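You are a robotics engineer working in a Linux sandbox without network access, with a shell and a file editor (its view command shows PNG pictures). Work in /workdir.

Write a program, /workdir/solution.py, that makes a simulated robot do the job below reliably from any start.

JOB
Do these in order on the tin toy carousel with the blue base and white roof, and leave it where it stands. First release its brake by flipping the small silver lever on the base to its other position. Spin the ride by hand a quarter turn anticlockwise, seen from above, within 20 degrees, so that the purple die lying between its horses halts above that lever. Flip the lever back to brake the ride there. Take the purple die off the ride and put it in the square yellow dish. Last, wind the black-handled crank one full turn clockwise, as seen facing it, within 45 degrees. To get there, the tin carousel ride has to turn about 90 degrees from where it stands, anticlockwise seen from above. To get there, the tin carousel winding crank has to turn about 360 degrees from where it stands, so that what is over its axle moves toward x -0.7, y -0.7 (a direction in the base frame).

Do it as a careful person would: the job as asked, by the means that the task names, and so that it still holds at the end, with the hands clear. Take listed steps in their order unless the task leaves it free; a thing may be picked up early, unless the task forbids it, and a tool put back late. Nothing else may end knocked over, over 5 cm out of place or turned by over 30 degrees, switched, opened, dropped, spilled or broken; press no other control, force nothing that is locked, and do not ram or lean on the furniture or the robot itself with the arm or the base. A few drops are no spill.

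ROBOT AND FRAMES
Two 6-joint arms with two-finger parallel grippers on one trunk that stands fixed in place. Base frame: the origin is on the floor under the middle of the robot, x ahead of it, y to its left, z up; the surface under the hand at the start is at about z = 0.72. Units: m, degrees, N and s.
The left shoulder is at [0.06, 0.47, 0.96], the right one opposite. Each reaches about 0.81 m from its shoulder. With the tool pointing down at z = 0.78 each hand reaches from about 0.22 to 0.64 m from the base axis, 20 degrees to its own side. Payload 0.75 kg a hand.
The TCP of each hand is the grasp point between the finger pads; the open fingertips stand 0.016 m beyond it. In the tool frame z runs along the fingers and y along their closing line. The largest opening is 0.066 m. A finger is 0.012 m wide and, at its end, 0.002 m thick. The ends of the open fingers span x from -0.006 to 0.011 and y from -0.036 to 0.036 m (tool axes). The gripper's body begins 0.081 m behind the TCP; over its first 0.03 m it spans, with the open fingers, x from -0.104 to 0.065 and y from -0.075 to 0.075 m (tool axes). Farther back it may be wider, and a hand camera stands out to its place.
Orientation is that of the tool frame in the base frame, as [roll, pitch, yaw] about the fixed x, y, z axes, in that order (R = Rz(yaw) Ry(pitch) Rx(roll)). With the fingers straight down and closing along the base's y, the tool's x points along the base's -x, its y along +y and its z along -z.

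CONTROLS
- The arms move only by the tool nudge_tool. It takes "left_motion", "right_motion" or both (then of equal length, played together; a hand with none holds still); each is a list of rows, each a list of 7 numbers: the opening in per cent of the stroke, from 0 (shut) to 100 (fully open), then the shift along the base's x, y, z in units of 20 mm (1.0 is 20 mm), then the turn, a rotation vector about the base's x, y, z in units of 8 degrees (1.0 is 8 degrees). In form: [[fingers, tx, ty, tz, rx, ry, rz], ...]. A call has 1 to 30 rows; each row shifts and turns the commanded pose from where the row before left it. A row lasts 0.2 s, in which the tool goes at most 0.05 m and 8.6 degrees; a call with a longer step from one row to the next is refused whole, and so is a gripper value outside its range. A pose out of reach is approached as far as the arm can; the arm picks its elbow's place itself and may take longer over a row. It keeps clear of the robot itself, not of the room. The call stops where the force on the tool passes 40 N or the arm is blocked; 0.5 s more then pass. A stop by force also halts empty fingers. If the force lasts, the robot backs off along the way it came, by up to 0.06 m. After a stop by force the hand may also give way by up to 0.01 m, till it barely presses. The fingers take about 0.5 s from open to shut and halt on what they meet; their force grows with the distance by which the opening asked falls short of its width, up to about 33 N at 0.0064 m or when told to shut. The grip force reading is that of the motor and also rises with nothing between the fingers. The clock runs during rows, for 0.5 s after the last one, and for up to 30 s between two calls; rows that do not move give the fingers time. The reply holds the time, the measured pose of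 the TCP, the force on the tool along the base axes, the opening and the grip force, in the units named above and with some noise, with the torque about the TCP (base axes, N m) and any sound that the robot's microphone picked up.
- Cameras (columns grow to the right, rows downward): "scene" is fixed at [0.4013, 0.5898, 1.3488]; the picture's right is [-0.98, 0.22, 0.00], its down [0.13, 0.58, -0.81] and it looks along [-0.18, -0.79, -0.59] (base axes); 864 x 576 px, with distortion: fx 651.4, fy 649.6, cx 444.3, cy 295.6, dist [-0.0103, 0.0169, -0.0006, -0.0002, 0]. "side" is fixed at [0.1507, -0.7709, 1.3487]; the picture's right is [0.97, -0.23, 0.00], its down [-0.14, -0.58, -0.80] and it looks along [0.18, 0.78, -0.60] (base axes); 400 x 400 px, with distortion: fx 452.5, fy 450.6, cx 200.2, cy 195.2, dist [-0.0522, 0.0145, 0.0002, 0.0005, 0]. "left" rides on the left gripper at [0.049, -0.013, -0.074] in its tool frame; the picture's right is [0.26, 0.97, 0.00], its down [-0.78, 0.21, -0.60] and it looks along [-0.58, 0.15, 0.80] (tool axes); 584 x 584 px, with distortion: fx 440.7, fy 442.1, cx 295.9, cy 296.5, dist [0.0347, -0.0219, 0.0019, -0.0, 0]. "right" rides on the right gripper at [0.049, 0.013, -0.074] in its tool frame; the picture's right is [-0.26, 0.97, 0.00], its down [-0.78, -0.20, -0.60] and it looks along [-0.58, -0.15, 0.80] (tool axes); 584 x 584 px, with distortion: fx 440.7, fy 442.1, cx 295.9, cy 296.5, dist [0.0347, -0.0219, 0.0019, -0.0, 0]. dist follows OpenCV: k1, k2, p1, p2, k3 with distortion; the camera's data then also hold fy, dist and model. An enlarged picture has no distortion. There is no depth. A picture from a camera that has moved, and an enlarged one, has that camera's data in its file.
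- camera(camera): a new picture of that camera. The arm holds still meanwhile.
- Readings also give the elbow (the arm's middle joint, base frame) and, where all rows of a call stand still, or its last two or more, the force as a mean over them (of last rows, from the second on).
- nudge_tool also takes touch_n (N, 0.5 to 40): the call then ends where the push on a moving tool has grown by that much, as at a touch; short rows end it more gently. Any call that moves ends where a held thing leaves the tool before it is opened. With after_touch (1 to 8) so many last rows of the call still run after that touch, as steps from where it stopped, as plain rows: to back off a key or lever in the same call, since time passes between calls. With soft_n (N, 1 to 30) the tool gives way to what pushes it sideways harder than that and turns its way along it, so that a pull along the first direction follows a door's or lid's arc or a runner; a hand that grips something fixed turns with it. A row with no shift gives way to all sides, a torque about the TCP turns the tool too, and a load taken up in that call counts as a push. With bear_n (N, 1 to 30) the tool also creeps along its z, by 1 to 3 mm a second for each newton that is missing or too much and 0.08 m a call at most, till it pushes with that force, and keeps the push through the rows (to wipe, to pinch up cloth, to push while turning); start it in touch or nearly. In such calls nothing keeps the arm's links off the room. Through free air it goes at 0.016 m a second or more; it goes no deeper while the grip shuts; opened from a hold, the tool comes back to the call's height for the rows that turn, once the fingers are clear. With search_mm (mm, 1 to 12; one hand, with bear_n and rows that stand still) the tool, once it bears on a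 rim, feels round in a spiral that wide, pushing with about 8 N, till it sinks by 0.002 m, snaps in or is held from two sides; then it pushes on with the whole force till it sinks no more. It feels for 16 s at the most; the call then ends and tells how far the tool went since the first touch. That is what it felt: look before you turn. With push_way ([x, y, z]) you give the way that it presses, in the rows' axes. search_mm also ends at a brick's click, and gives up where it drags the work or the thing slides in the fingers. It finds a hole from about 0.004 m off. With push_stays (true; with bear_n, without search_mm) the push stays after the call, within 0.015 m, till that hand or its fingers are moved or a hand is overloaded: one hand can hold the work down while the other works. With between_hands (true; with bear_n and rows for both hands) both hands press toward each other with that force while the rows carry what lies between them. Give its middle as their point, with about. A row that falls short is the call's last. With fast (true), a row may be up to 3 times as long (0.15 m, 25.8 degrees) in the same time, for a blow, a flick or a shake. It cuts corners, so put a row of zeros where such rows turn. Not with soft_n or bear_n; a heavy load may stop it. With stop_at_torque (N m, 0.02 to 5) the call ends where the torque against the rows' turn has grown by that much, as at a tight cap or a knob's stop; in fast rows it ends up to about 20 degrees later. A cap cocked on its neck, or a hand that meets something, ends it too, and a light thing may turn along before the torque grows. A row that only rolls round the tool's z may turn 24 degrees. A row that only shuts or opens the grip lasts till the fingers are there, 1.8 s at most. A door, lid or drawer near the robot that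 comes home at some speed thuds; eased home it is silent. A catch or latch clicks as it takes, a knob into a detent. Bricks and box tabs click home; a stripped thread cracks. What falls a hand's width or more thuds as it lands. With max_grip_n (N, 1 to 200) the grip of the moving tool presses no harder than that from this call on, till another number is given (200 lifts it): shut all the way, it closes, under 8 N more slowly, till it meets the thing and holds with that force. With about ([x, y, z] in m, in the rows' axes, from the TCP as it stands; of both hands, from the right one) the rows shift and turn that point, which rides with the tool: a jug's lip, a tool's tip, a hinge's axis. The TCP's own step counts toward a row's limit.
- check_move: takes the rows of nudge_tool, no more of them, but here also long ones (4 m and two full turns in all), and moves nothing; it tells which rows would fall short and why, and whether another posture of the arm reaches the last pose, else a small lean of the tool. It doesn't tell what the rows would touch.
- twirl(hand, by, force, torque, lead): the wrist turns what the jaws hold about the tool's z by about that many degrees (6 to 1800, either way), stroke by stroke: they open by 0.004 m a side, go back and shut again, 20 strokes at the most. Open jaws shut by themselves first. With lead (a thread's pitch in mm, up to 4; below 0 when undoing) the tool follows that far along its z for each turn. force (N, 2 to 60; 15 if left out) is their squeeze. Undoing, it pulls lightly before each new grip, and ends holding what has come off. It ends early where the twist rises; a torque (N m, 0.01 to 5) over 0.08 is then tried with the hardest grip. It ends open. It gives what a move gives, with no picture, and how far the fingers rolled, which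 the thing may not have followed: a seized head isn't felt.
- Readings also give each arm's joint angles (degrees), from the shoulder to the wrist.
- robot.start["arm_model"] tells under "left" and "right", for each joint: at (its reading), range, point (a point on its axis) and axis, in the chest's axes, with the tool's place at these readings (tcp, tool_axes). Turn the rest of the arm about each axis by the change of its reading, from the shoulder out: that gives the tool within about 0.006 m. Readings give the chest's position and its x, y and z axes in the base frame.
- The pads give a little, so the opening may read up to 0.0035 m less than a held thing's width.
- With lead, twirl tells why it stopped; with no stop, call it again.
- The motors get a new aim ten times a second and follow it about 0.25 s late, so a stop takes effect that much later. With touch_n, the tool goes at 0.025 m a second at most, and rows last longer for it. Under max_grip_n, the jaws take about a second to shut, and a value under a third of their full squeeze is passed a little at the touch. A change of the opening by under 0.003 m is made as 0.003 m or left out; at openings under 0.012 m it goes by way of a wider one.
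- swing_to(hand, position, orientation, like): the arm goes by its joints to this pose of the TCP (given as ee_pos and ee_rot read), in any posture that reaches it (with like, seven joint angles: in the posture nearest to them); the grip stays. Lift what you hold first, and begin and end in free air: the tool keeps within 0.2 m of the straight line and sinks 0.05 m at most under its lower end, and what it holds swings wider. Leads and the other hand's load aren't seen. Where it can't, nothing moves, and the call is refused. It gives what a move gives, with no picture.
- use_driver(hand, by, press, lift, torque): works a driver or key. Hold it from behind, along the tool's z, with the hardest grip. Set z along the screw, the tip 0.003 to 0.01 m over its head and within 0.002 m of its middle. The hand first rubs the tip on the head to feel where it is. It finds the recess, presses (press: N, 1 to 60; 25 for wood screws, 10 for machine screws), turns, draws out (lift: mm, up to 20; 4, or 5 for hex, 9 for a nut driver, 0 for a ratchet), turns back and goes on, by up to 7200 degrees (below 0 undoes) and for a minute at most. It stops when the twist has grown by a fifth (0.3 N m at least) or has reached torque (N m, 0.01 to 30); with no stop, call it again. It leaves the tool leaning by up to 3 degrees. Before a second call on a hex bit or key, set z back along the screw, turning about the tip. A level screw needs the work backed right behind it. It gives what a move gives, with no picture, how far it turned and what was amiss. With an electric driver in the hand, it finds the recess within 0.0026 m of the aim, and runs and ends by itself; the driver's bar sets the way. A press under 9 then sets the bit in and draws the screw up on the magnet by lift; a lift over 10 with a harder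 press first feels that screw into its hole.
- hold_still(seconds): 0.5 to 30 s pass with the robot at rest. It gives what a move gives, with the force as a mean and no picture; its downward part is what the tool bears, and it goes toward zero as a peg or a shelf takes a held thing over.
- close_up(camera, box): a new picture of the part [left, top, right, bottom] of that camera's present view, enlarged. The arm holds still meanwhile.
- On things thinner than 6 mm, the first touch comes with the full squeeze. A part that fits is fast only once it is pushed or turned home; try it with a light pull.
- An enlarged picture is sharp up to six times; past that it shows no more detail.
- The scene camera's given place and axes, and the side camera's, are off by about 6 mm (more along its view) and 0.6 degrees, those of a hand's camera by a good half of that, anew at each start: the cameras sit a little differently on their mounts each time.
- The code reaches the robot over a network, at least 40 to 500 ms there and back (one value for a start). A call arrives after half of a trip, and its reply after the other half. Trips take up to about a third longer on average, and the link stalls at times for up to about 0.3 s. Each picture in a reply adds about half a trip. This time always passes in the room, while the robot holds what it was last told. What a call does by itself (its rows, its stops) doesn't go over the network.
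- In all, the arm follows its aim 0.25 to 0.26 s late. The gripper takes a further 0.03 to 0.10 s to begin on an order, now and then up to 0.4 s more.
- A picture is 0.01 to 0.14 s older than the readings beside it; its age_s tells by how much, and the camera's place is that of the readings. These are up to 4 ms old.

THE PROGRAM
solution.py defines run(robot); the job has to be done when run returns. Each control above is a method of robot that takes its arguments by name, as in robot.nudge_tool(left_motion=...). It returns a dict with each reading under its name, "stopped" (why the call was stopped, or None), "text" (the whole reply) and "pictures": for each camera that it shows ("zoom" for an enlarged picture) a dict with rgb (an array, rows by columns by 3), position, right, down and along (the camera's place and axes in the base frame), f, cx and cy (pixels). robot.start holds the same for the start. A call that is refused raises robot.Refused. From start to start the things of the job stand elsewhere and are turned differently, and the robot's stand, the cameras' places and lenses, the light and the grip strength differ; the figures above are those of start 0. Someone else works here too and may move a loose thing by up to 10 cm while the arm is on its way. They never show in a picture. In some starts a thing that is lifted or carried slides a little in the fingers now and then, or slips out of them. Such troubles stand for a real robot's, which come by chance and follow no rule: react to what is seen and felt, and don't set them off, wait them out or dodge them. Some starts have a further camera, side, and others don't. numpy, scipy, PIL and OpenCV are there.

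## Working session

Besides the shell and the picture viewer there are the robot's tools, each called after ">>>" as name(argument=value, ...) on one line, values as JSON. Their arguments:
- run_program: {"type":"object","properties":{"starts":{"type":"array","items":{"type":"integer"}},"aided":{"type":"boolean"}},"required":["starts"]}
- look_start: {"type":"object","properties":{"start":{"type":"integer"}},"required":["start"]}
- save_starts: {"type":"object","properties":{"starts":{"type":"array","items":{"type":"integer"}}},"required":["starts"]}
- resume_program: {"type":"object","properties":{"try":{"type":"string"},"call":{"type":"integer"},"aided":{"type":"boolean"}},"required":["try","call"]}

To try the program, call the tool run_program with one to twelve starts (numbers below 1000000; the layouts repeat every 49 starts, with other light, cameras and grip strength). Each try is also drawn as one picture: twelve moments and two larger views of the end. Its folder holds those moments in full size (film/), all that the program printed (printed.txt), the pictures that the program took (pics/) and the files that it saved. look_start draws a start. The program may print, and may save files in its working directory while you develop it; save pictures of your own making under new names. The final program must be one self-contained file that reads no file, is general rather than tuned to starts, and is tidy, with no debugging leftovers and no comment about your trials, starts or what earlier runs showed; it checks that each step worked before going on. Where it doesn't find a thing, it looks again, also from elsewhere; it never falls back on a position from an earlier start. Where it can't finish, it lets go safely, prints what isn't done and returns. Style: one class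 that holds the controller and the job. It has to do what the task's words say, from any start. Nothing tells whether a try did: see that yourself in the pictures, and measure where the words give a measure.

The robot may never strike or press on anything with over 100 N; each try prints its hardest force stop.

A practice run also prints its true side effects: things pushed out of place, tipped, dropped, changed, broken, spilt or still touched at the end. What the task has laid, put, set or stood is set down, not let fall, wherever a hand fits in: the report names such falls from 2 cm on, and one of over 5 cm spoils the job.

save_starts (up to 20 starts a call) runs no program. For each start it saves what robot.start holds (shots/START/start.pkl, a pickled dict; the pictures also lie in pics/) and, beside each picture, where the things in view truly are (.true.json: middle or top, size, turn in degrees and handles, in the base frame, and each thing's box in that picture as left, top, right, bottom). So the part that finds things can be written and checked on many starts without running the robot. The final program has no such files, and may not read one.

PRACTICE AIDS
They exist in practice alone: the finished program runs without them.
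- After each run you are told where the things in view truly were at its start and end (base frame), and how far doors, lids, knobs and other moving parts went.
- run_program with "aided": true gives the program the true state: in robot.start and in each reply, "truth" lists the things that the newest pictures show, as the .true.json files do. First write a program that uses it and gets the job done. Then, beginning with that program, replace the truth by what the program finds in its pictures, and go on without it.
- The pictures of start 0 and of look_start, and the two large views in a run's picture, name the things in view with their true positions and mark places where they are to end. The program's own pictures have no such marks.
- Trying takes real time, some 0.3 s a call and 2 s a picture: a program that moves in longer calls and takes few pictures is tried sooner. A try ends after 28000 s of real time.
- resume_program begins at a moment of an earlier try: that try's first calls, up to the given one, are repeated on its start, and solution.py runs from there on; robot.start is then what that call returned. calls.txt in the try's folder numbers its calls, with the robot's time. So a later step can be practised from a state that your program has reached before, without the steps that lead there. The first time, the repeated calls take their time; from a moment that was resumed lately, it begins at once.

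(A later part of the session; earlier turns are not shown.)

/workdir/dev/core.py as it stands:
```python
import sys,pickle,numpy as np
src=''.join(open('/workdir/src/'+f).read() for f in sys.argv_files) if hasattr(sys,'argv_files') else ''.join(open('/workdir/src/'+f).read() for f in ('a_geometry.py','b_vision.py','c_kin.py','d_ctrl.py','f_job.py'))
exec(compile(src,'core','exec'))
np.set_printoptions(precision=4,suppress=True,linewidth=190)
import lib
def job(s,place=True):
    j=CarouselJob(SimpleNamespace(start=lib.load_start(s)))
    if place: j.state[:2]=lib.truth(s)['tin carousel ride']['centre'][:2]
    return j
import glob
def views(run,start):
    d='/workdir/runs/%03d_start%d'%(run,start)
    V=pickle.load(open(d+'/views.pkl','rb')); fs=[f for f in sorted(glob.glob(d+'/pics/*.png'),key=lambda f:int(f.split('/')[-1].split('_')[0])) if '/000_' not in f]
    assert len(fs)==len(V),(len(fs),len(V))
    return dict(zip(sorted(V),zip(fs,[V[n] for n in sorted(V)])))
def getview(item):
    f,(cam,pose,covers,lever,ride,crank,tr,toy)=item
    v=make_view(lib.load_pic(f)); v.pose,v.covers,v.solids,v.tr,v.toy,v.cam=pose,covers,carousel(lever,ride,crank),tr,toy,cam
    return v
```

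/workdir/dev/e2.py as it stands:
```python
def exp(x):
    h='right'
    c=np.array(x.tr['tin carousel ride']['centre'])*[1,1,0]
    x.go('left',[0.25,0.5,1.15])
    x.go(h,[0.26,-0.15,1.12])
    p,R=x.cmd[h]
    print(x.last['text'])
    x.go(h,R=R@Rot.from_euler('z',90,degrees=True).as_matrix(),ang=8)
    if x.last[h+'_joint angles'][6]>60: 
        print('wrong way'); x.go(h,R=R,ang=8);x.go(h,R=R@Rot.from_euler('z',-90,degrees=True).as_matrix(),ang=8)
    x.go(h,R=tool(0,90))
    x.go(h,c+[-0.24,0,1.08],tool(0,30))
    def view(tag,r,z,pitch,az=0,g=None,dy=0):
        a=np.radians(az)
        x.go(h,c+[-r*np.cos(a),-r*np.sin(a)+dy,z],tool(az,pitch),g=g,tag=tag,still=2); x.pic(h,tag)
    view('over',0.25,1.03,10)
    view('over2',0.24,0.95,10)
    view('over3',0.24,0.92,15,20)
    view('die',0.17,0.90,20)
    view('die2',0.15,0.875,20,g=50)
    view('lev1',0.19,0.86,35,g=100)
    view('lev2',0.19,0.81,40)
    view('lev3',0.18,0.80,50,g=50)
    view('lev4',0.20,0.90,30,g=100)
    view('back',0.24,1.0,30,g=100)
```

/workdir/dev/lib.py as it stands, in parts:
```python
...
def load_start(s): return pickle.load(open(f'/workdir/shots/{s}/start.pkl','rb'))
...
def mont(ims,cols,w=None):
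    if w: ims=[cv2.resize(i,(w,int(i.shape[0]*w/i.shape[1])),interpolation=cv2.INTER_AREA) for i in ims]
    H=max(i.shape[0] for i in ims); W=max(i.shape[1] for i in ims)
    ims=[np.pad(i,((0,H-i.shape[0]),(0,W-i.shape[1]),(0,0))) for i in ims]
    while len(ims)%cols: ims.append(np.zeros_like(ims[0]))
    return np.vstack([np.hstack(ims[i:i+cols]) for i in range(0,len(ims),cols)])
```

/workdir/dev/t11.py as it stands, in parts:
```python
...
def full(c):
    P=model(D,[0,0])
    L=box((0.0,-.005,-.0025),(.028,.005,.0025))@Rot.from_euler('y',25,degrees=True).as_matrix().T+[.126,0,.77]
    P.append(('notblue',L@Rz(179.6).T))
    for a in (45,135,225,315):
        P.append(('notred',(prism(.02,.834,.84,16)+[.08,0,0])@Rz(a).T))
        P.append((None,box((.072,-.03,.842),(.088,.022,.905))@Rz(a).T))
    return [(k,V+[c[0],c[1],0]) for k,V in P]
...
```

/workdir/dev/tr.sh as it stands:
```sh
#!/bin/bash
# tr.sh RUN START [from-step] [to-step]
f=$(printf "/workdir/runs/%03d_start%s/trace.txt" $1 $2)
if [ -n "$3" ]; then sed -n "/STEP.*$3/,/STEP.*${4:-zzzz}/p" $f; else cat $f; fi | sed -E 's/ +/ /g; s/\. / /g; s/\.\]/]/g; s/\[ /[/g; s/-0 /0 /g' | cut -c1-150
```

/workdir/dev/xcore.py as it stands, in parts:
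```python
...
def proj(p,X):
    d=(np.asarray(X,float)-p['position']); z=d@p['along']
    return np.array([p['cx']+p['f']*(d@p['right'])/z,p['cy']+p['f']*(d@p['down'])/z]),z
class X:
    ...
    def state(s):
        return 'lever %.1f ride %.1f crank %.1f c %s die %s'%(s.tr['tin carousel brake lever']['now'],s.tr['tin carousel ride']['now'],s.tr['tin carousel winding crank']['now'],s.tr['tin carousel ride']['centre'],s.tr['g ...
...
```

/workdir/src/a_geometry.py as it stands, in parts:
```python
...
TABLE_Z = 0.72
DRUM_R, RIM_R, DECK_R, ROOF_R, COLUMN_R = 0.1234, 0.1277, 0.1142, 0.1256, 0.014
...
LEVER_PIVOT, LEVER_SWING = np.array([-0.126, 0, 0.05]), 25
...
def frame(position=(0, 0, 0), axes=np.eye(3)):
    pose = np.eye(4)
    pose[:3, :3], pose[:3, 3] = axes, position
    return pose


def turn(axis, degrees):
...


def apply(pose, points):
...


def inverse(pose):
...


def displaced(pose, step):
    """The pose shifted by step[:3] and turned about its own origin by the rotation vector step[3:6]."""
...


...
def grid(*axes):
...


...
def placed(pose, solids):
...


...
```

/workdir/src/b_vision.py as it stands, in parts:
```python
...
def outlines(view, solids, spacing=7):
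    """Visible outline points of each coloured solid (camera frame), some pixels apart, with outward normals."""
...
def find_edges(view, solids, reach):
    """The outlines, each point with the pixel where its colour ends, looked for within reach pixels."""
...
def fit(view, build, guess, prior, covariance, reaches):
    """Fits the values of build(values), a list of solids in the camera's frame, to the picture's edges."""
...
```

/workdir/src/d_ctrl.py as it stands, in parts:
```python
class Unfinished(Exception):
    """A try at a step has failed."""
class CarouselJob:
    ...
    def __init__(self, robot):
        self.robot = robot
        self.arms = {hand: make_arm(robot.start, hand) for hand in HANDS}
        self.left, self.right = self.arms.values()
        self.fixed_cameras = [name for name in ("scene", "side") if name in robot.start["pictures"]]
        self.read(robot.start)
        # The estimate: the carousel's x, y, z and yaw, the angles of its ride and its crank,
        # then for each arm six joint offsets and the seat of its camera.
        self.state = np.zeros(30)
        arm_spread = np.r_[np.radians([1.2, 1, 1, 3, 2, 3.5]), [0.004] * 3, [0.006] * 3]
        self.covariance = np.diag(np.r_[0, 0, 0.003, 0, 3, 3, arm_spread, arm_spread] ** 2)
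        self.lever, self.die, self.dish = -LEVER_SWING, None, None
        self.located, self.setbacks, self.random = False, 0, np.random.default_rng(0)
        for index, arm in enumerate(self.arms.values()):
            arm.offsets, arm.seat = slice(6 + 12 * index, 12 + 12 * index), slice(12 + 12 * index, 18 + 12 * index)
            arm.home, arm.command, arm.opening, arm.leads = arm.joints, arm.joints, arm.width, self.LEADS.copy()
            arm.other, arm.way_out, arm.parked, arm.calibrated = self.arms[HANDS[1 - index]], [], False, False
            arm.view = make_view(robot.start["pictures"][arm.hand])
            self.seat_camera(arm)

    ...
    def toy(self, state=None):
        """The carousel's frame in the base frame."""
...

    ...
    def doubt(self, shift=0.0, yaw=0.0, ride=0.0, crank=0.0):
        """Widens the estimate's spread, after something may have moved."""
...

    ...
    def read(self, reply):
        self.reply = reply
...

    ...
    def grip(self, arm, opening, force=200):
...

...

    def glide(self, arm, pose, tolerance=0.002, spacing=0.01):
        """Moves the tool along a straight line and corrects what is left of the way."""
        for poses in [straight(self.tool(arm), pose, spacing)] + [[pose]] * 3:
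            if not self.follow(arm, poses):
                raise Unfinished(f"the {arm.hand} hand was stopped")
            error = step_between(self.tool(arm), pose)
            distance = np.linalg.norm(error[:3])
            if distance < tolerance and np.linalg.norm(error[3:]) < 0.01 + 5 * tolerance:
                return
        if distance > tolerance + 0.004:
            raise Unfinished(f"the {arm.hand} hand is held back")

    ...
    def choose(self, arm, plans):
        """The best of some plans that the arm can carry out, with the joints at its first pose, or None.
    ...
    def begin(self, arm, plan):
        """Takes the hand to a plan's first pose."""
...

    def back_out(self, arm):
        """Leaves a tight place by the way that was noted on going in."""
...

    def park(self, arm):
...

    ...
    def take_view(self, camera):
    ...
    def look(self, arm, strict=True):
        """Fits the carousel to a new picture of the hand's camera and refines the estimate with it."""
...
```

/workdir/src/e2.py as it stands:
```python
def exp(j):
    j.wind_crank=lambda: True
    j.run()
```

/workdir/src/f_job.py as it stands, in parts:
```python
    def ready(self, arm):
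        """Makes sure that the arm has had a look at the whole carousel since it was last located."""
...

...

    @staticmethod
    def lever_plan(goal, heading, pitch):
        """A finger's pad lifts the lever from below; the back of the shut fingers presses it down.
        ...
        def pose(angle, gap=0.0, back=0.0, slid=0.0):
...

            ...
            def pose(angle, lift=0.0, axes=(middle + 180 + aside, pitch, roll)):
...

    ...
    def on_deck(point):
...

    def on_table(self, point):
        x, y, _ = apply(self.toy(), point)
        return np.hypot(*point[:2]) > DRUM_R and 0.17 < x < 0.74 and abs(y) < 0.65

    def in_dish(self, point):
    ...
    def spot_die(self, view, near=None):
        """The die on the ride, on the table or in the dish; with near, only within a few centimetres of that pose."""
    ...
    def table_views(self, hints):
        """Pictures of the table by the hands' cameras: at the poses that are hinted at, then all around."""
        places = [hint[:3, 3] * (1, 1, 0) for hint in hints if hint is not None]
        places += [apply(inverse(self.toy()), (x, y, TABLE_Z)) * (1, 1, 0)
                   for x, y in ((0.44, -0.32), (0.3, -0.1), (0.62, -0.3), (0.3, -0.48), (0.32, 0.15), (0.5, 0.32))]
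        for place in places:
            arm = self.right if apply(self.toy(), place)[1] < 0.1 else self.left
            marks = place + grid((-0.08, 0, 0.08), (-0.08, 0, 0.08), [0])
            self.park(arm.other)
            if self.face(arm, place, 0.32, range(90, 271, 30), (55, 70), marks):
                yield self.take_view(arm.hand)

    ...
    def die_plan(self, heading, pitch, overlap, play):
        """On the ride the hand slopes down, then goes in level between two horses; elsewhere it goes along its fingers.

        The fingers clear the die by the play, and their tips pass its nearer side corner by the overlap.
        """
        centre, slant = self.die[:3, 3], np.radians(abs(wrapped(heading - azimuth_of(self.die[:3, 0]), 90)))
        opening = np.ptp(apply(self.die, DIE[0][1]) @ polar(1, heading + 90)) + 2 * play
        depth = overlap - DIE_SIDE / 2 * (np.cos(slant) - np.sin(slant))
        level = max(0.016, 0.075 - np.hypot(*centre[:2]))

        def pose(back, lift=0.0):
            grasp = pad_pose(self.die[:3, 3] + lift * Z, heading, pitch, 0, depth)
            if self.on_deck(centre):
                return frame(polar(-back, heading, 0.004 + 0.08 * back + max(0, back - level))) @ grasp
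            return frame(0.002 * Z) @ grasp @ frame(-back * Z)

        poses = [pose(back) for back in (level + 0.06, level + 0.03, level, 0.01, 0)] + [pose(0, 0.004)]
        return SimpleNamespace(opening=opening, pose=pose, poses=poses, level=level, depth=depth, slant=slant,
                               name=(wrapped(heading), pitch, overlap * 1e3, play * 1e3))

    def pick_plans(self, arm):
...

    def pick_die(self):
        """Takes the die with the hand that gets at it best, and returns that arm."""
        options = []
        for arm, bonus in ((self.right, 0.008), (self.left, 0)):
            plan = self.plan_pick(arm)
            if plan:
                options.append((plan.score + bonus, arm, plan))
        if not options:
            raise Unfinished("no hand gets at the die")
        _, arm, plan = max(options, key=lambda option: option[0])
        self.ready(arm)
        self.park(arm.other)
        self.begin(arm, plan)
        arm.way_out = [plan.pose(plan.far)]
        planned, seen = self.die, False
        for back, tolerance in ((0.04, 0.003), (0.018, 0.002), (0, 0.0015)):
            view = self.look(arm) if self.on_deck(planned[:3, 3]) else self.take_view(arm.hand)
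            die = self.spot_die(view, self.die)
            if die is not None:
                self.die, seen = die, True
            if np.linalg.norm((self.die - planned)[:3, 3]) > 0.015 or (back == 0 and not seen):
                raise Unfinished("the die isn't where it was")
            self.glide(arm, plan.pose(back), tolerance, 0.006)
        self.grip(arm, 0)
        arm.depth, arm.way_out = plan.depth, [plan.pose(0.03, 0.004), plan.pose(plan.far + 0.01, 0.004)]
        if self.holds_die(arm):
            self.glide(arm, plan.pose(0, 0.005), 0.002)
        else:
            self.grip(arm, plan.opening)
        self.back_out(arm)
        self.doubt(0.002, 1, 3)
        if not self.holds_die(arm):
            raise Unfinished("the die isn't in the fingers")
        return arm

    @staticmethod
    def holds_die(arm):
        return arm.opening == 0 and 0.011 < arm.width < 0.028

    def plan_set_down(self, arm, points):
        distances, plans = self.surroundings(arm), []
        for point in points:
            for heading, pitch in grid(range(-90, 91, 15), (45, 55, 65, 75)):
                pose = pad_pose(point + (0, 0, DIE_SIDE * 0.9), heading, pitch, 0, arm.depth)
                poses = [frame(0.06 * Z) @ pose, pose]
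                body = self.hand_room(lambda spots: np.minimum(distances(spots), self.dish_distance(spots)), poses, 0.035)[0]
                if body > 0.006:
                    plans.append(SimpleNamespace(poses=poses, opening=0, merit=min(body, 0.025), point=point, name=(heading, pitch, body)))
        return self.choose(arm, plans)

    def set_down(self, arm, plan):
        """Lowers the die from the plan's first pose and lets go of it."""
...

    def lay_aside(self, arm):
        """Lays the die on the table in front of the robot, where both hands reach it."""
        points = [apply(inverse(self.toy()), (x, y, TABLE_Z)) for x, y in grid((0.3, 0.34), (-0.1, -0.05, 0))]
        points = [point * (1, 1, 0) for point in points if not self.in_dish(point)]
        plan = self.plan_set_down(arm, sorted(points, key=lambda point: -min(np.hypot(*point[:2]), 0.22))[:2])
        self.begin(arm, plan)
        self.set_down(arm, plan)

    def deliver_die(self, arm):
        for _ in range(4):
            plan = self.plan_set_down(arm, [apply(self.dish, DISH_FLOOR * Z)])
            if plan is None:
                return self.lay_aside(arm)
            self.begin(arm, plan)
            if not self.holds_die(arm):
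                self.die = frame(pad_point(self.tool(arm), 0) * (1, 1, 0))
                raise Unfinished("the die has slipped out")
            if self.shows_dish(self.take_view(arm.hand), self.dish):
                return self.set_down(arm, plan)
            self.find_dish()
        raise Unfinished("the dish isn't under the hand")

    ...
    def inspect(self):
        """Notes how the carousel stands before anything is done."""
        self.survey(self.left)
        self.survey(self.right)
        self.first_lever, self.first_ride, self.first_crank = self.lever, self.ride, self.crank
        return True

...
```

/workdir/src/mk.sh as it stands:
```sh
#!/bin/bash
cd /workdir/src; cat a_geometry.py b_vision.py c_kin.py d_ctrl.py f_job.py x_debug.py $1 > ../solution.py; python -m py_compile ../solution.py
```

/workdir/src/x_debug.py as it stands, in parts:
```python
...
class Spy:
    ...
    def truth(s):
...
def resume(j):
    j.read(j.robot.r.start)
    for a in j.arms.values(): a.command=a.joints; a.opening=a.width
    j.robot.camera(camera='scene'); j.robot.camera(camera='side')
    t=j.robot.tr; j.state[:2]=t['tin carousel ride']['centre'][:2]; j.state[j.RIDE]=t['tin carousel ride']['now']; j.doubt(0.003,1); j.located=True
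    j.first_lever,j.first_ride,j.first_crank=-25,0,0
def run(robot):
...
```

```bash
cd /workdir/dev; ./tr.sh 22 5 putting | grep -E "^ die|plan l|plan r" | cut -c1-120; cat > t39.py <<'EOF'
from core import *
ims=[]
for s in (5,0,19,29):
    st=lib.load_start(s); t=lib.truth(s); c=np.array(t['tin carousel ride']['centre'][:2])
    out=[]
    for cam in ('scene','side'):
        if cam not in st['pictures']: out.append(np.zeros((400,500,3),np.uint8)); continue
        p={k:(np.array(v) if isinstance(v,list) else v) for k,v in st['pictures'][cam].items()}
        g=grid(np.arange(400),np.arange(500))
        P=np.c_[c[0]+0.3-g[:,0]*0.002,c[1]+0.35-g[:,1]*0.002,np.full(len(g),0.72)]
        u=lib.proj(p,P).reshape(400,500,2).astype(np.float32)
        im=cv2.remap(np.ascontiguousarray(p['rgb'][:,:,::-1]),u[...,0],u[...,1],cv2.INTER_LINEAR)
        for k in range(0,400,50): cv2.line(im,(0,k),(8,k),(0,255,255),1); cv2.putText(im,'%.1f'%(0.3-k*0.002),(10,k+4),0,0.4,(0,255,255))
        for k in range(25,500,50): cv2.putText(im,'%.1f'%(0.35-k*0.002),(k-10,395),0,0.4,(0,255,255))
        cv2.circle(im,(175,150),62,(0,255,0),1); out.append(im)
    ims+=out
cv2.imwrite('o.png',lib.mont([ims[0],ims[1],ims[2],ims[4],ims[5],ims[6]],3))
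EOF
python t39.py
```

```text
 plan r 105 0.0s [] merit 110.0 score 106.5 q [-7 35 81 35 96 -20]
 plan r 29 0.0s [] merit 91.2 score 89.5 q [78 35 69 -42 68 29]
 die 146 [-50.3 -19.6 123 ] yaw 6 sc 0.67 T [-52 -20 123] yaw 83
 die 147 [-50.5 -20 123 ] yaw 1 sc 0.74 T [-52 -20 123] yaw 83
 plan r 58 0.1s [10.643 22 0.007 0.0079 -0.0069] merit -10.9 score -23.5 q [72 53 71 -85 56 -64]
 plan l 18 0.0s [-21.357 19 0.003 0.0049 0.0015] merit 0.6 score -1.7 q [57 29 126 -136 52 -18]
 die 154 [-49.9 -21.6 123 ] yaw 79 sc 0.69 T [-52 -20 123] yaw 83
 die 158 [-51.3 -20.9 123 ] yaw 82 sc 0.83 T [-52 -20 123] yaw 83
 die 160 [-51.3 -20.9 123 ] yaw 82 sc 0.80 T [-52 -20 123] yaw 83
 plan l 52 0.0s None
 plan l 40 0.0s [-90 55 0.0351] merit 25.0 score 23.0 q [62 45 78 -146 -30 -55]
 plan r 103 0.0s [] merit 110.0 score 108.9 q [18 13 119 48 72 -15]
 die 178 [-270.4 -195.9 10 ] yaw 87 sc 0.84 T [-268 -193 9] yaw 90
 die 179 [-269.9 -196.3 10 ] yaw 88 sc 0.72 T [-268 -193 9] yaw 90
 plan r 51 0.0s [177.5885 65 0.005 0.0538 0.0045] merit 7.3 score 6.0 q [46 45 76 19 76 42]
 plan l 37 0.0s [267.5885 65 0.005 0.0366 0.0045] merit 7.3 score 4.8 q [62 45 77 21 38 134]
 die 182 [-267.4 -196.4 10 ] yaw 90 sc 0.80 T [-268 -193 9] yaw 90
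 die 185 [-267.6 -196 10 ] yaw 90 sc 0.83 T [-268 -193 9] yaw 90
 die 187 [-267.7 -195.9 10 ] yaw 89 sc 0.75 T [-268 -193 9] yaw 90
 plan r 52 0.0s [-90 55 0.0365] merit 25.0 score 24.0 q [40 46 77 -26 83 -41]
 plan r 105 0.0s [] merit 65.6 score 64.4 q [59 9 117 -38 68 -3]
 die 202 [-97.5 -373.2 10 ] yaw 87 sc 0.50 T [-112 -370 13] yaw 1
 die 203 [-97.2 -372.4 10 ] yaw 1 sc 0.51 T [-112 -370 13] yaw 1
```

View /workdir/dev/o.png

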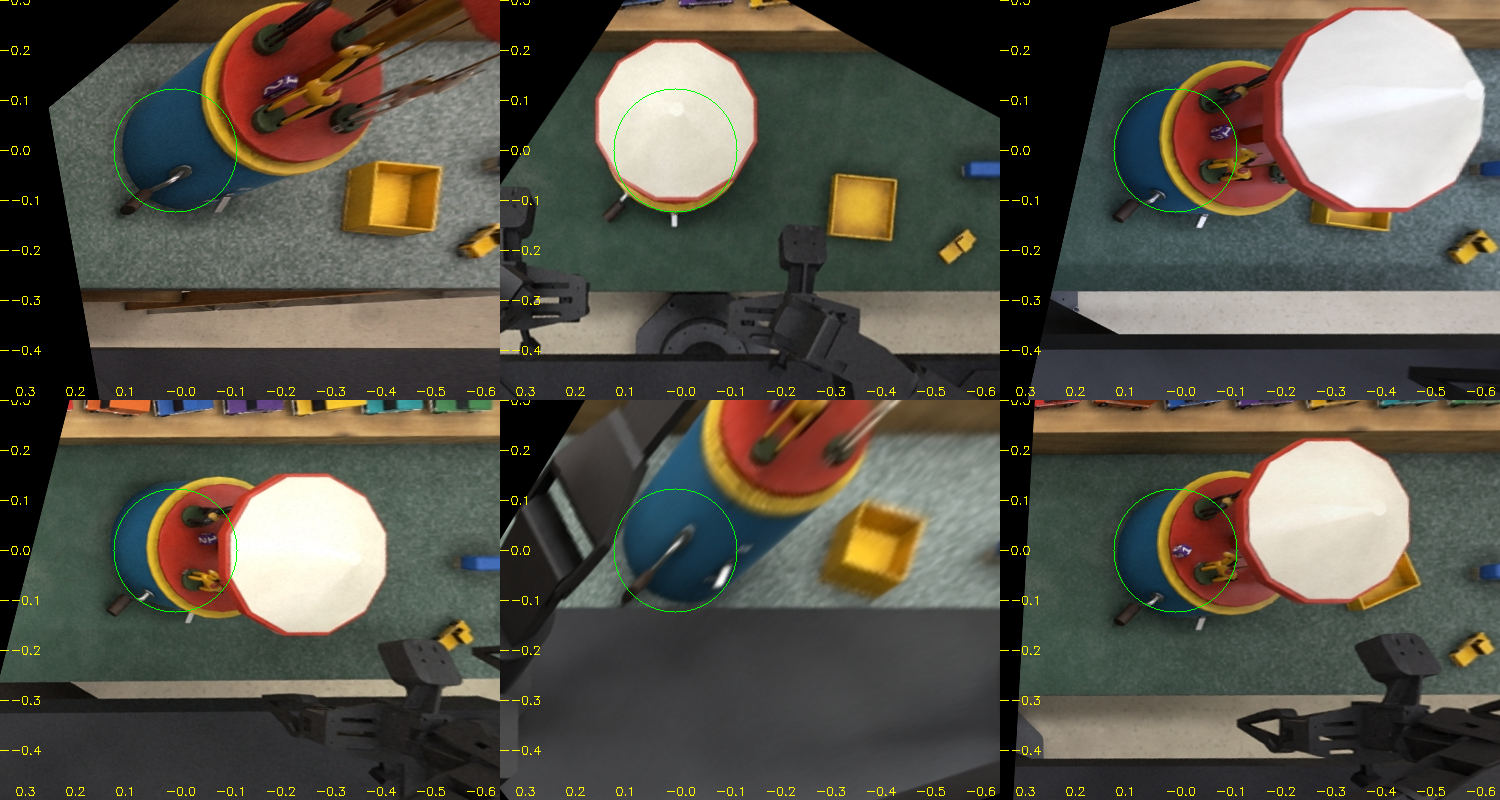

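```bash
cd /workdir/src; python - <<'EOF'
s=open('f_job.py').read()
s=s.replace("+ [pose(0, 0.004)]\n        return SimpleNamespace(opening=opening, pose=pose, poses=poses, level","+ [pose(0.006, 0.004)]\n        return SimpleNamespace(opening=opening, pose=pose, poses=poses, level")
a=s.index("    def pick_die"); b=s.index("    @staticmethod\n    def holds_die")
s=s[:a]+'''    def pick_die(self):
        """Takes the die with the hand that gets at it best, and returns that arm. The right one is nearer the dish."""
        for arm in self.arms.values():
            self.park(arm)
        plans, options = self.pick_plans(self.right), []
        for arm, bonus in ((self.right, 0.006), (self.left, 0)):
            plan = self.choose(arm, plans)
            if plan:
                options.append((plan.score + bonus, arm, plan))
        if not options:
            raise Unfinished("no hand gets at the die")
        _, arm, plan = max(options, key=lambda option: option[0])
        self.ready(arm)
        self.begin(arm, plan)
        self.near_die(arm, plan)
        self.grip(arm, 0)
        arm.depth, arm.way_out = plan.depth, [plan.pose(back, 0.004) for back in (0.006, plan.level, plan.level + 0.06)]
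        if not self.holds_die(arm):
            self.grip(arm, plan.opening)
        self.back_out(arm)
        self.doubt(0.002, 1, 3)
        if not self.holds_die(arm):
            raise Unfinished("the die isn't in the fingers")
        return arm

    def near_die(self, arm, plan):
        """Leads the fingers around the die, aiming anew at each stop. The horses may halt the last stretch early."""
        planned, seen = self.die, False
        arm.way_out = [plan.poses[0]]
        for back, tolerance in ((max(plan.level, 0.04), 0.003), (0.016, 0.0015), (0, 0.002)):
            self.doubt(ride=1.5)
            view = self.look(arm, strict=not seen) if self.on_deck(planned[:3, 3]) else self.take_view(arm.hand)
            die = self.spot_die(view, self.die)
            if die is not None:
                self.die, seen = die, True
            if np.linalg.norm((self.die - planned)[:3, 3]) > 0.015 or (back == 0 and not seen):
                raise Unfinished("the die isn't where it was")
            if back > 0:
                self.glide(arm, plan.pose(back), tolerance, 0.006)
                arm.way_out = [plan.pose(plan.level), plan.poses[0]]
            else:
                self.glide(arm, plan.pose(0), tolerance, 0.004, corrections=1, shortfall=0.01)

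'''+s[b:]
a=s.index("    def lay_aside"); b=s.index("    def deliver_die")
s=s[:a]+'''    def lay_aside(self, arm):
        """Lays the die on the table next to the carousel's front, where both hands reach it."""
        points = [apply(inverse(self.toy()) @ self.table, (x, y, 0)) * (1, 1, 0)
                  for x, y in ((-0.14, -0.18), (-0.17, -0.14), (-0.2, -0.09), (-0.21, 0.06))]
        plan = self.plan_set_down(arm, [point for point in points if not self.in_dish(point)])
        self.begin(arm, plan)
        self.set_down(arm, plan)

'''+s[b:]
s=s.replace('''        x, y, _ = apply(self.toy(), point)
        return np.hypot(*point[:2]) > DRUM_R and 0.17 < x < 0.74 and abs(y) < 0.65''','''        x, y, _ = apply(inverse(self.table) @ self.toy(), point)
        return np.hypot(*point[:2]) > DRUM_R and -0.3 < x < 0.2 and -0.7 < y < 0.5''')
s=s.replace('''        places += [apply(inverse(self.toy()), (x, y, TABLE_Z)) * (1, 1, 0)
                   for x, y in ((0.44, -0.32), (0.3, -0.1), (0.62, -0.3), (0.3, -0.48), (0.32, 0.15), (0.5, 0.32))]''','''        places += [apply(inverse(self.toy()) @ self.table, (x, y, 0)) * (1, 1, 0)
                   for x, y in ((-0.08, -0.34), (-0.2, -0.1), (0.08, -0.27), (-0.15, -0.48), (-0.2, 0.12), (0, 0.28))]''')
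s=s.replace('''        self.first_lever, self.first_ride''','''        self.table = frame(self.toy()[:3, 3])
        self.first_lever, self.first_ride''')
s=s.replace('''merit=min(body, 0.025), point=point, name''','''merit=min(body, 0.025) + 0.1 * point[0], name''')
open('f_job.py','w').write(s)

s=open('d_ctrl.py').read()
s=s.replace('''    def glide(self, arm, pose, tolerance=0.002, spacing=0.01):''','''    def glide(self, arm, pose, tolerance=0.002, spacing=0.01, corrections=3, shortfall=0.004):''')
s=s.replace("+ [[pose]] * 3:","+ [[pose]] * corrections:").replace("distance > tolerance + 0.004:","distance > tolerance + shortfall:")
s=s.replace("self.lever, self.die, self.dish = -LEVER_SWING, None, None","self.lever, self.die, self.dish, self.table = -LEVER_SWING, None, None, None")
open('d_ctrl.py','w').write(s)
s=open('x_debug.py').read()
s=s.replace("j.first_lever,j.first_ride,j.first_crank=-25,0,0","j.first_lever,j.first_ride,j.first_crank=-25,0,0; j.table=frame(j.toy()[:3,3])")
open('x_debug.py','w').write(s)
EOF
cd ../dev; cat > t40.py <<'EOF'
from core import *
done=set()
for s in range(39):
    t=lib.truth(s); c=tuple(t['tin carousel ride']['centre'][:2])
    if c in done: continue
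    done.add(c); j=job(s); j.state[4]=90; j.table=frame(j.toy()[:3,3]); j.dish=frame((-0.1,-0.36,0))
    for a in j.arms.values(): a.joints=j.PARK.copy(); a.depth=0.003
    out=str(c)
    for x,y in ((-0.14, -0.18), (-0.17, -0.14), (-0.2, -0.09), (-0.21, 0.06)):
        p=j.plan_set_down(j.left,[np.array([x,y,0])]); j.die=frame((x,y,0.01))@turn(Z,20); q=j.choose(j.right,j.pick_plans(j.right))
        out+=' | L %s R %s'%(None if p is None else '%.0f'%(p.score*1e3),None if q is None else '%.0f'%(q.score*1e3))
    print(out)
EOF
python t40.py
```

```text
(0.52, 0.0) | L -24 R 0 | L 0 R -0 | L -4 R -0 | L 2 R -4
(0.52, -0.05) | L None R 0 | L -24 R -0 | L -2 R -0 | L 2 R -2
(0.57, 0.0) | L None R 0 | L -6 R -0 | L 1 R -0 | L 2 R -2
(0.57, 0.1) | L 5 R -0 | L 5 R -0 | L 3 R -1 | L 2 R -19
(0.52, -0.1) | L None R 0 | L None R 0 | L -26 R -0 | L 2 R -0
(0.52, 0.05) | L 2 R -0 | L 3 R -0 | L -2 R -0 | L 1 R -7
(0.57, -0.05) | L None R 0 | L None R 0 | L -4 R -0 | L 2 R -1
(0.47, -0.05) | L None R 0 | L None R -0 | L None R -0 | L None R -3
(0.57, -0.1) | L None R 0 | L None R 0 | L None R 0 | L 2 R -0
```

```bash
cd /workdir/src; sed -i 's/for heading, pitch in grid(range(-90, 91, 15), (45, 55, 65, 75)):/for heading, pitch in grid(range(-180, 180, 20), (45, 55, 70, 85)):/' f_job.py; cd ../dev; python t40.py; cd ../src; ./mk.sh e2.py
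```

```text
(0.52, 0.0) | L -24 R 0 | L -4 R -0 | L -9 R -0 | L 2 R -4
(0.52, -0.05) | L None R 0 | L -24 R -0 | L -2 R -0 | L 2 R -2
(0.57, 0.0) | L None R 0 | L -17 R -0 | L 2 R -0 | L 2 R -2
(0.57, 0.1) | L 6 R -0 | L 5 R -0 | L 3 R -1 | L 2 R -19
(0.52, -0.1) | L None R 0 | L None R 0 | L -24 R -0 | L 2 R -0
(0.52, 0.05) | L 2 R -0 | L 1 R -0 | L -3 R -0 | L 2 R -7
(0.57, -0.05) | L None R 0 | L None R 0 | L -6 R -0 | L 2 R -1
(0.47, -0.05) | L None R 0 | L None R -0 | L None R -0 | L -14 R -3
(0.57, -0.1) | L None R 0 | L None R 0 | L None R 0 | L 2 R -0
```

>>> run_program(starts=[19,30,37,14], aided=true)

```text
start 19: the program ran to its end; ended at 445 s after 247 calls; force stops 0; side effects: none; picture: runs/026_start19/film.png
truly, at the start (base frame, m): tin carousel brake lever middle [0.33, -0.049, 0.763], turned to -0.0 degrees (shut 0.0, open 50.0); tin carousel ride middle [0.47, -0.05, 0.95], turned to -0.0 degrees (shut 0.0, open 360.0); game die middle [0.487, -0.014, 0.843], turned -163.0 degrees; finished badge dish middle [0.427, -0.382, 0.732], turned -18.0 degrees; tin carousel winding crank middle [0.354, 0.066, 0.744], turned to 0.0 degrees (shut 0.0, open 360.0); tin carousel middle [0.47, -0.05, 0.773], turned -135.0 degrees; toy van middle [0.73, -0.23, 0.839], turned 8.0 degrees
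truly, at the end (base frame, m): tin carousel brake lever middle [0.33, -0.049, 0.763], turned to -0.0 degrees (shut 0.0, open 50.0); tin carousel ride middle [0.47, -0.05, 0.95], turned to -0.0 degrees (shut 0.0, open 360.0); game die middle [0.487, -0.014, 0.843], turned -163.0 degrees; finished badge dish middle [0.427, -0.382, 0.732], turned -18.0 degrees; tin carousel winding crank middle [0.354, 0.066, 0.744], turned to 0.0 degrees (shut 0.0, open 360.0); toy truck middle [0.28, -0.61, 0.733], turned -140.0 degrees
truly, parts that move: tin carousel brake lever turns from 0 (shut) to 50 (open) degrees: -0 at the start, -0 to -0 on the way, -0 at the end; tin carousel ride turns from 0 (shut) to 360 (open) degrees: -0 at the start, -0 to -0 on the way, -0 at the end; tin carousel winding crank turns from 0 (shut) to 360 (open) degrees: 0 at the start, 0 to 0 on the way, 0 at the end
Setback in releasing the brake: the carousel isn't where it was
Setback in releasing the brake: the carousel isn't where it was
Setback in releasing the brake: the carousel isn't where it was
Setback in releasing the brake: the carousel isn't where it was
Setback in releasing the brake: the carousel isn't where it was
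Setback in releasing the brake: the carousel isn't where it was
Not done: releasing the brake, turning the ride, braking the ride, putting the die in the dish, winding the crank
cpu 35

start 30: the program ran to its end; ended at 444 s after 245 calls; force stops 0; side effects: none; picture: runs/026_start30/film.png
truly, at the start (base frame, m): tin carousel brake lever middle [0.38, -0.049, 0.763], turned to -0.0 degrees (shut 0.0, open 50.0); tin carousel ride middle [0.52, -0.05, 0.95], turned to 0.0 degrees (shut 0.0, open 360.0); game die middle [0.518, -0.018, 0.843], turned -140.0 degrees; finished badge dish middle [0.469, -0.416, 0.732], turned -95.0 degrees; tin carousel winding crank middle [0.404, 0.066, 0.744], turned to -0.0 degrees (shut 0.0, open 360.0); tin carousel middle [0.52, -0.05, 0.773], turned -135.0 degrees
truly, at the end (base frame, m): tin carousel brake lever middle [0.38, -0.049, 0.763], turned to -0.0 degrees (shut 0.0, open 50.0); tin carousel ride middle [0.52, -0.05, 0.95], turned to -0.0 degrees (shut 0.0, open 360.0); game die middle [0.518, -0.018, 0.843], turned -140.0 degrees; finished badge dish middle [0.469, -0.416, 0.732], turned -95.0 degrees; tin carousel winding crank middle [0.404, 0.066, 0.744], turned to 0.0 degrees (shut 0.0, open 360.0); toy truck middle [0.33, -0.61, 0.733], turned -140.0 degrees
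truly, parts that move: tin carousel brake lever turns from 0 (shut) to 50 (open) degrees: -0 at the start, -0 to -0 on the way, -0 at the end; tin carousel ride turns from 0 (shut) to 360 (open) degrees: 0 at the start, 0 to 0 on the way, -0 at the end; tin carousel winding crank turns from 0 (shut) to 360 (open) degrees: -0 at the start, -0 to -0 on the way, 0 at the end
Setback in releasing the brake: the carousel isn't where it was
Setback in releasing the brake: the carousel isn't where it was
Setback in releasing the brake: the carousel isn't where it was
Setback in releasing the brake: the carousel isn't where it was
Setback in releasing the brake: the carousel isn't where it was
Setback in releasing the brake: the carousel isn't where it was
Not done: releasing the brake, turning the ride, braking the ride, putting the die in the dish, winding the crank
cpu 34

start 37: the program ran to its end; ended at 424 s after 248 calls; force stops 0; side effects: none; picture: runs/026_start37/film.png
truly, at the start (base frame, m): tin carousel brake lever middle [0.38, 0.051, 0.763], turned to -0.0 degrees (shut 0.0, open 50.0); tin carousel ride middle [0.52, 0.05, 0.95], turned to 0.0 degrees (shut 0.0, open 360.0); game die middle [0.503, 0.08, 0.843], turned -42.0 degrees; finished badge dish middle [0.548, -0.294, 0.732], turned 129.0 degrees; tin carousel winding crank middle [0.404, 0.166, 0.744], turned to -0.0 degrees (shut 0.0, open 360.0); tin carousel middle [0.52, 0.05, 0.773], turned -135.0 degrees
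truly, at the end (base frame, m): tin carousel brake lever middle [0.38, 0.051, 0.763], turned to -0.0 degrees (shut 0.0, open 50.0); tin carousel ride middle [0.52, 0.05, 0.95], turned to 0.0 degrees (shut 0.0, open 360.0); game die middle [0.503, 0.08, 0.843], turned -42.0 degrees; finished badge dish middle [0.548, -0.294, 0.732], turned 129.0 degrees; tin carousel winding crank middle [0.404, 0.166, 0.744], turned to -0.0 degrees (shut 0.0, open 360.0); toy truck middle [0.33, -0.51, 0.733], turned -140.0 degrees; toy robot middle [0.36, -0.67, 0.786], turned -90.0 degrees; soft dusting brush middle [0.48, -0.57, 0.74], turned -90.0 degrees
truly, parts that move: tin carousel brake lever turns from 0 (shut) to 50 (open) degrees: -0 at the start, -0 to -0 on the way, -0 at the end; tin carousel ride turns from 0 (shut) to 360 (open) degrees: 0 at the start, 0 to 0 on the way, 0 at the end; tin carousel winding crank turns from 0 (shut) to 360 (open) degrees: -0 at the start, -0 to -0 on the way, -0 at the end
Setback in releasing the brake: the carousel isn't where it was
Setback in releasing the brake: the carousel isn't where it was
Setback in releasing the brake: the carousel isn't where it was
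Setback in releasing the brake: the carousel isn't where it was
Setback in releasing the brake: the carousel isn't where it was
Setback in releasing the brake: the carousel isn't where it was
Not done: releasing the brake, turning the ride, braking the ride, putting the die in the dish, winding the crank
cpu 34

start 14: the program ran to its end; ended at 312 s after 219 calls; force stops 0; side effects: none; picture: runs/026_start14/film.png
truly, at the start (base frame, m): tin carousel brake lever middle [0.38, 0.001, 0.763], turned to -0.0 degrees (shut 0.0, open 50.0); tin carousel ride middle [0.52, 0.0, 0.95], turned to -0.0 degrees (shut 0.0, open 360.0); game die middle [0.536, 0.047, 0.843], turned -150.0 degrees; finished badge dish middle [0.464, -0.383, 0.732], turned -122.0 degrees; tin carousel winding crank middle [0.404, 0.116, 0.744], turned to 0.0 degrees (shut 0.0, open 360.0); tin carousel middle [0.52, 0.0, 0.773], turned -135.0 degrees
truly, at the end (base frame, m): tin carousel brake lever middle [0.38, 0.002, 0.763], turned to 0.0 degrees (shut 0.0, open 50.0); tin carousel ride middle [0.52, 0.0, 0.95], turned to 99.1 degrees (shut 0.0, open 360.0); game die middle [0.455, -0.385, 0.733], turned 90.0 degrees; finished badge dish middle [0.464, -0.383, 0.732], turned -122.0 degrees; tin carousel winding crank middle [0.404, 0.116, 0.744], turned to -0.0 degrees (shut 0.0, open 360.0); toy truck middle [0.33, -0.56, 0.733], turned -140.0 degrees
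truly, parts that move: tin carousel brake lever turns from 0 (shut) to 50 (open) degrees: -0 at the start, -0 to 50 on the way, 0 at the end; tin carousel ride turns from 0 (shut) to 360 (open) degrees: -0 at the start, -1.6 to 99.1 on the way, 99.1 at the end; tin carousel winding crank turns from 0 (shut) to 360 (open) degrees: 0 at the start, 0 to 0 on the way, -0 at the end
Setback in releasing the brake: the carousel isn't where it was
Setback in releasing the brake: the carousel isn't where it was
The job is done.
cpu 37
```

```bash
cd /workdir/dev; for s in 19 30 37 14; do ./tr.sh 26 $s | grep -B4 SETBACK | head -5 | cut -c1-100; done; python - <<'EOF'
from lib import *
import re
ims=[]
for s in (19,30,37,14):
    d='/workdir/runs/026_start%d'%s; ns=[int(m) for m in re.findall(r'SETBACK (\d+)',open(d+'/trace.txt').read())]
    ims.append(cv2.imread(d+'/v%03d.jpg'%ns[0]))
cv2.imwrite('o.png',mont(ims,2))
EOF
```

```text
 grip 26 r F [-1 5 1] w 40.1 g 0
 look 31 r m 0.79 h 209 jump [-3.3 -0.5 -5.3] 1.6 ride -0.1 crank 0 yaw -0.8 | T lev 0 ride -0.0 cra
 glide 31 32 r err [-0.9 0.3 -2.8] F [-6 -8 9] w 40.1 g 0 | T lev 0 ride -0.0 crank 0 c [0.47, -0.05
 look 33 r m 0.34 h 65 jump [-0.2 0 0 ] 0.1 ride -0.1 crank 0 yaw -0.8 | T lev 0 ride -0.0 crank 0 c
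SETBACK 33 <run_path>.Unfinished: the carousel isn't where it was
 grip 26 r F [1 1 5] w 39.9 g 0
 look 31 r m 0.69 h 201 jump [-2.4 -3.3 -3.7] 1.2 ride -0.4 crank 1 yaw 0.4 | T lev 0 ride -0.0 cran
 glide 31 32 r err [1.1 0.2 -2 ] F [-6 -9 10] w 39.9 g 0 | T lev 0 ride -0.0 crank 0 c [0.52, -0.05]
 look 33 r m 0.38 h 73 jump [0.3 0.2 -0.1] 0.1 ride -0.4 crank 1 yaw 0.4 | T lev 0 ride -0.0 crank 0
SETBACK 33 <run_path>.Unfinished: the carousel isn't where it was
 grip 26 r F [1 -10 4] w 40.0 g 0
 look 31 r m 0.71 h 205 jump [-0.9 -3.4 -0.1] 0.4 ride -0.2 crank 0 yaw -0.1 | T lev 0 ride 0.0 cran
 glide 31 35 r err [-0.4 -0.1 -0.8] F [-3 -2 -8] w 40.0 g 0 | T lev 0 ride 0.0 crank 0 c [0.52, 0.05
 look 36 r m 0.35 h 69 jump [0.3 0 0.1] 0.1 ride -0.2 crank 0 yaw -0.1 | T lev 0 ride 0.0 crank 0 c 
SETBACK 36 <run_path>.Unfinished: the carousel isn't where it was
 grip 25 r F [-1 4 3] w 39.9 g 0
 look 30 r m 0.83 h 236 jump [-1.2 -3.6 -2.2] 0.4 ride 0.1 crank 0 yaw -1.0 | T lev 0 ride 0.0 crank
 glide 30 31 r err [0.2 0.1 -1 ] F [-6 -7 9] w 39.9 g 0 | T lev 0 ride 0.0 crank 0 c [0.52, 0.0] y 0
 look 32 r m 0.41 h 77 jump [0 0 -0.3] 0.1 ride 0.1 crank 0 yaw -1.0 | T lev 0 ride 0.0 crank 0 c [0
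SETBACK 32 <run_path>.Unfinished: the carousel isn't where it was
```

View /workdir/dev/o.png

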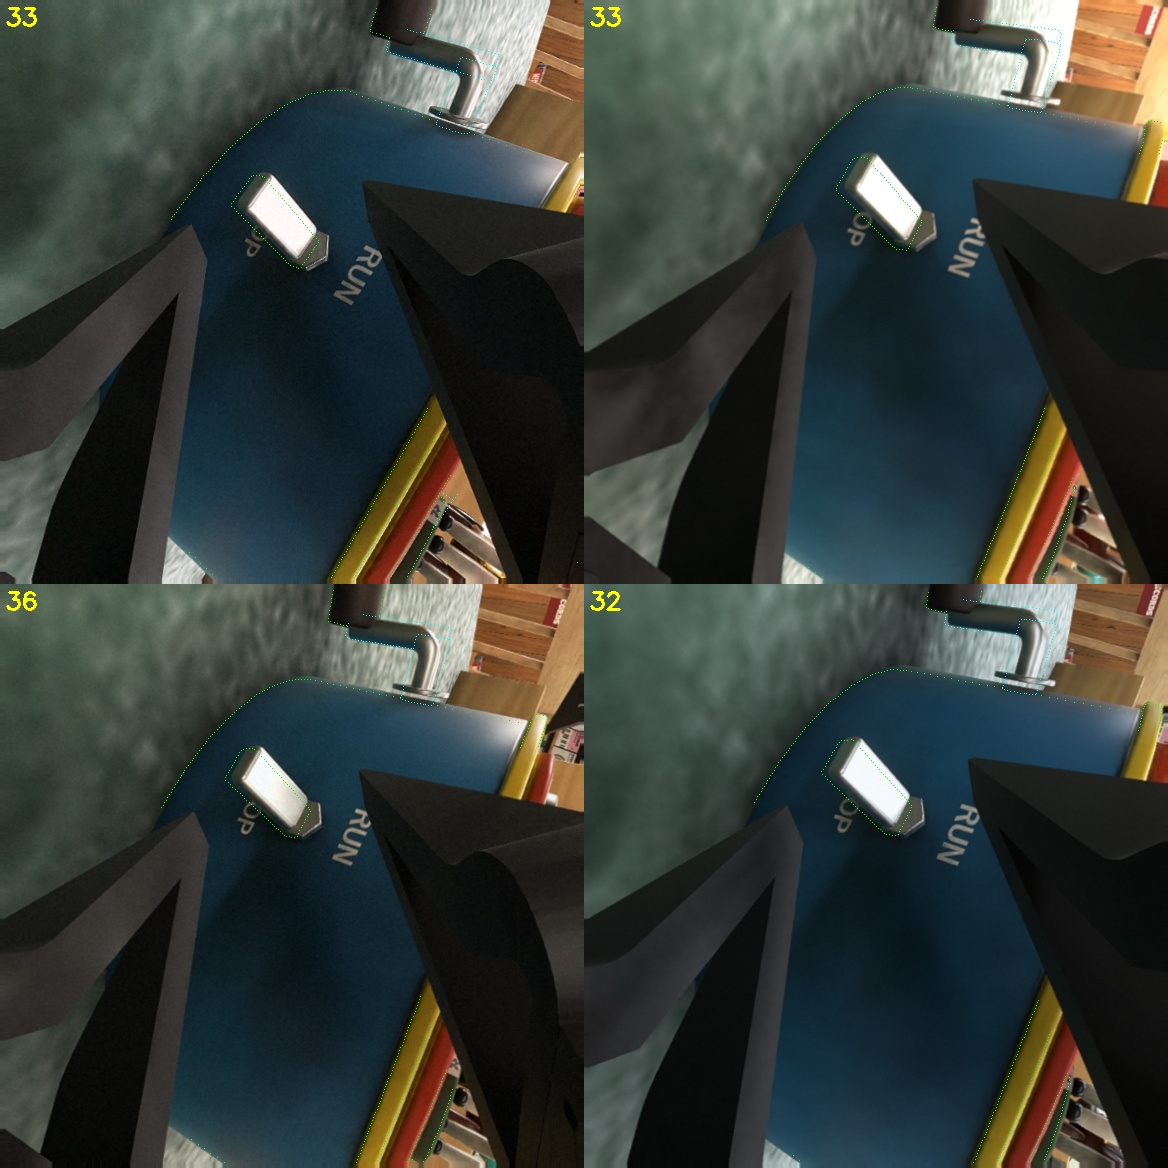

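```bash
cd /workdir/dev; cat > t41.py <<'EOF'
from core import *
import sys
ims=[]
for run,s,n in eval(sys.argv[1]):
    v=getview(views(run,s)[n]); pose=v.pose
    build=lambda val: placed(inverse(displaced(pose,val)),v.solids)
    r=fit(v,build,np.zeros(6),np.zeros(6),np.diag([0.003**2]*3+[0.01**2]*3),(30,20,12,8,5))
    im=v.rgb[:,:,::-1].copy(); st={}
    sol=build(r.values)
    for e,o in zip(find_edges(v,sol,5),outlines(v,sol)):
        miss=((e.pixels-o.pixels)*o.normals).sum(1)
        for p,f,m in zip(o.pixels,e.found,miss): cv2.circle(im,tuple(p.round().astype(int)),2,(0,255,0) if f and abs(m)<2 else (0,255,255) if f else (0,0,255),-1)
        st[e.index]='%s %d/%d/%d'%(e.colour,(e.found&(abs(miss)<2)).sum(),e.found.sum(),len(miss))
    print(s,n,'%.2f'%r.match,(r.values*1e3).round(1),list(st.values())); ims.append(im)
cv2.imwrite('o.png',lib.mont(ims,2))
EOF
python t41.py "[(26,19,33),(26,30,33),(26,37,36),(26,14,32)]"
```

```text
19 33 0.37 [-0.6 -3.2  0.8  0.5  5.9  5. ] ['blue 30/32/61', 'yellow 13/39/53', 'red 8/19/19', 'not red 0/1/14', 'not blue 14/21/38', 'brown 8/8/13']
30 33 0.37 [-0.4 -3.2 -0.1 -3.8  5.4  1.9] ['blue 24/24/93', 'yellow 13/19/24', 'red 15/15/15', 'not red 0/2/14', 'not blue 18/21/38', 'brown 3/5/9']
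37 36 0.35 [-0.5 -2.9 -0.   3.9  4.5  1.8] ['blue 24/25/64', 'yellow 1/51/60', 'red 14/14/14', 'not red 0/1/12', 'not blue 18/23/37', 'brown 13/13/13']
14 32 0.45 [ 1.1 -1.9 -2.   2.8 -3.1  6.6] ['blue 35/47/87', 'yellow 20/20/23', 'red 0/12/12', 'not red 1/1/12', 'not blue 21/25/40', 'brown 6/8/9']
```

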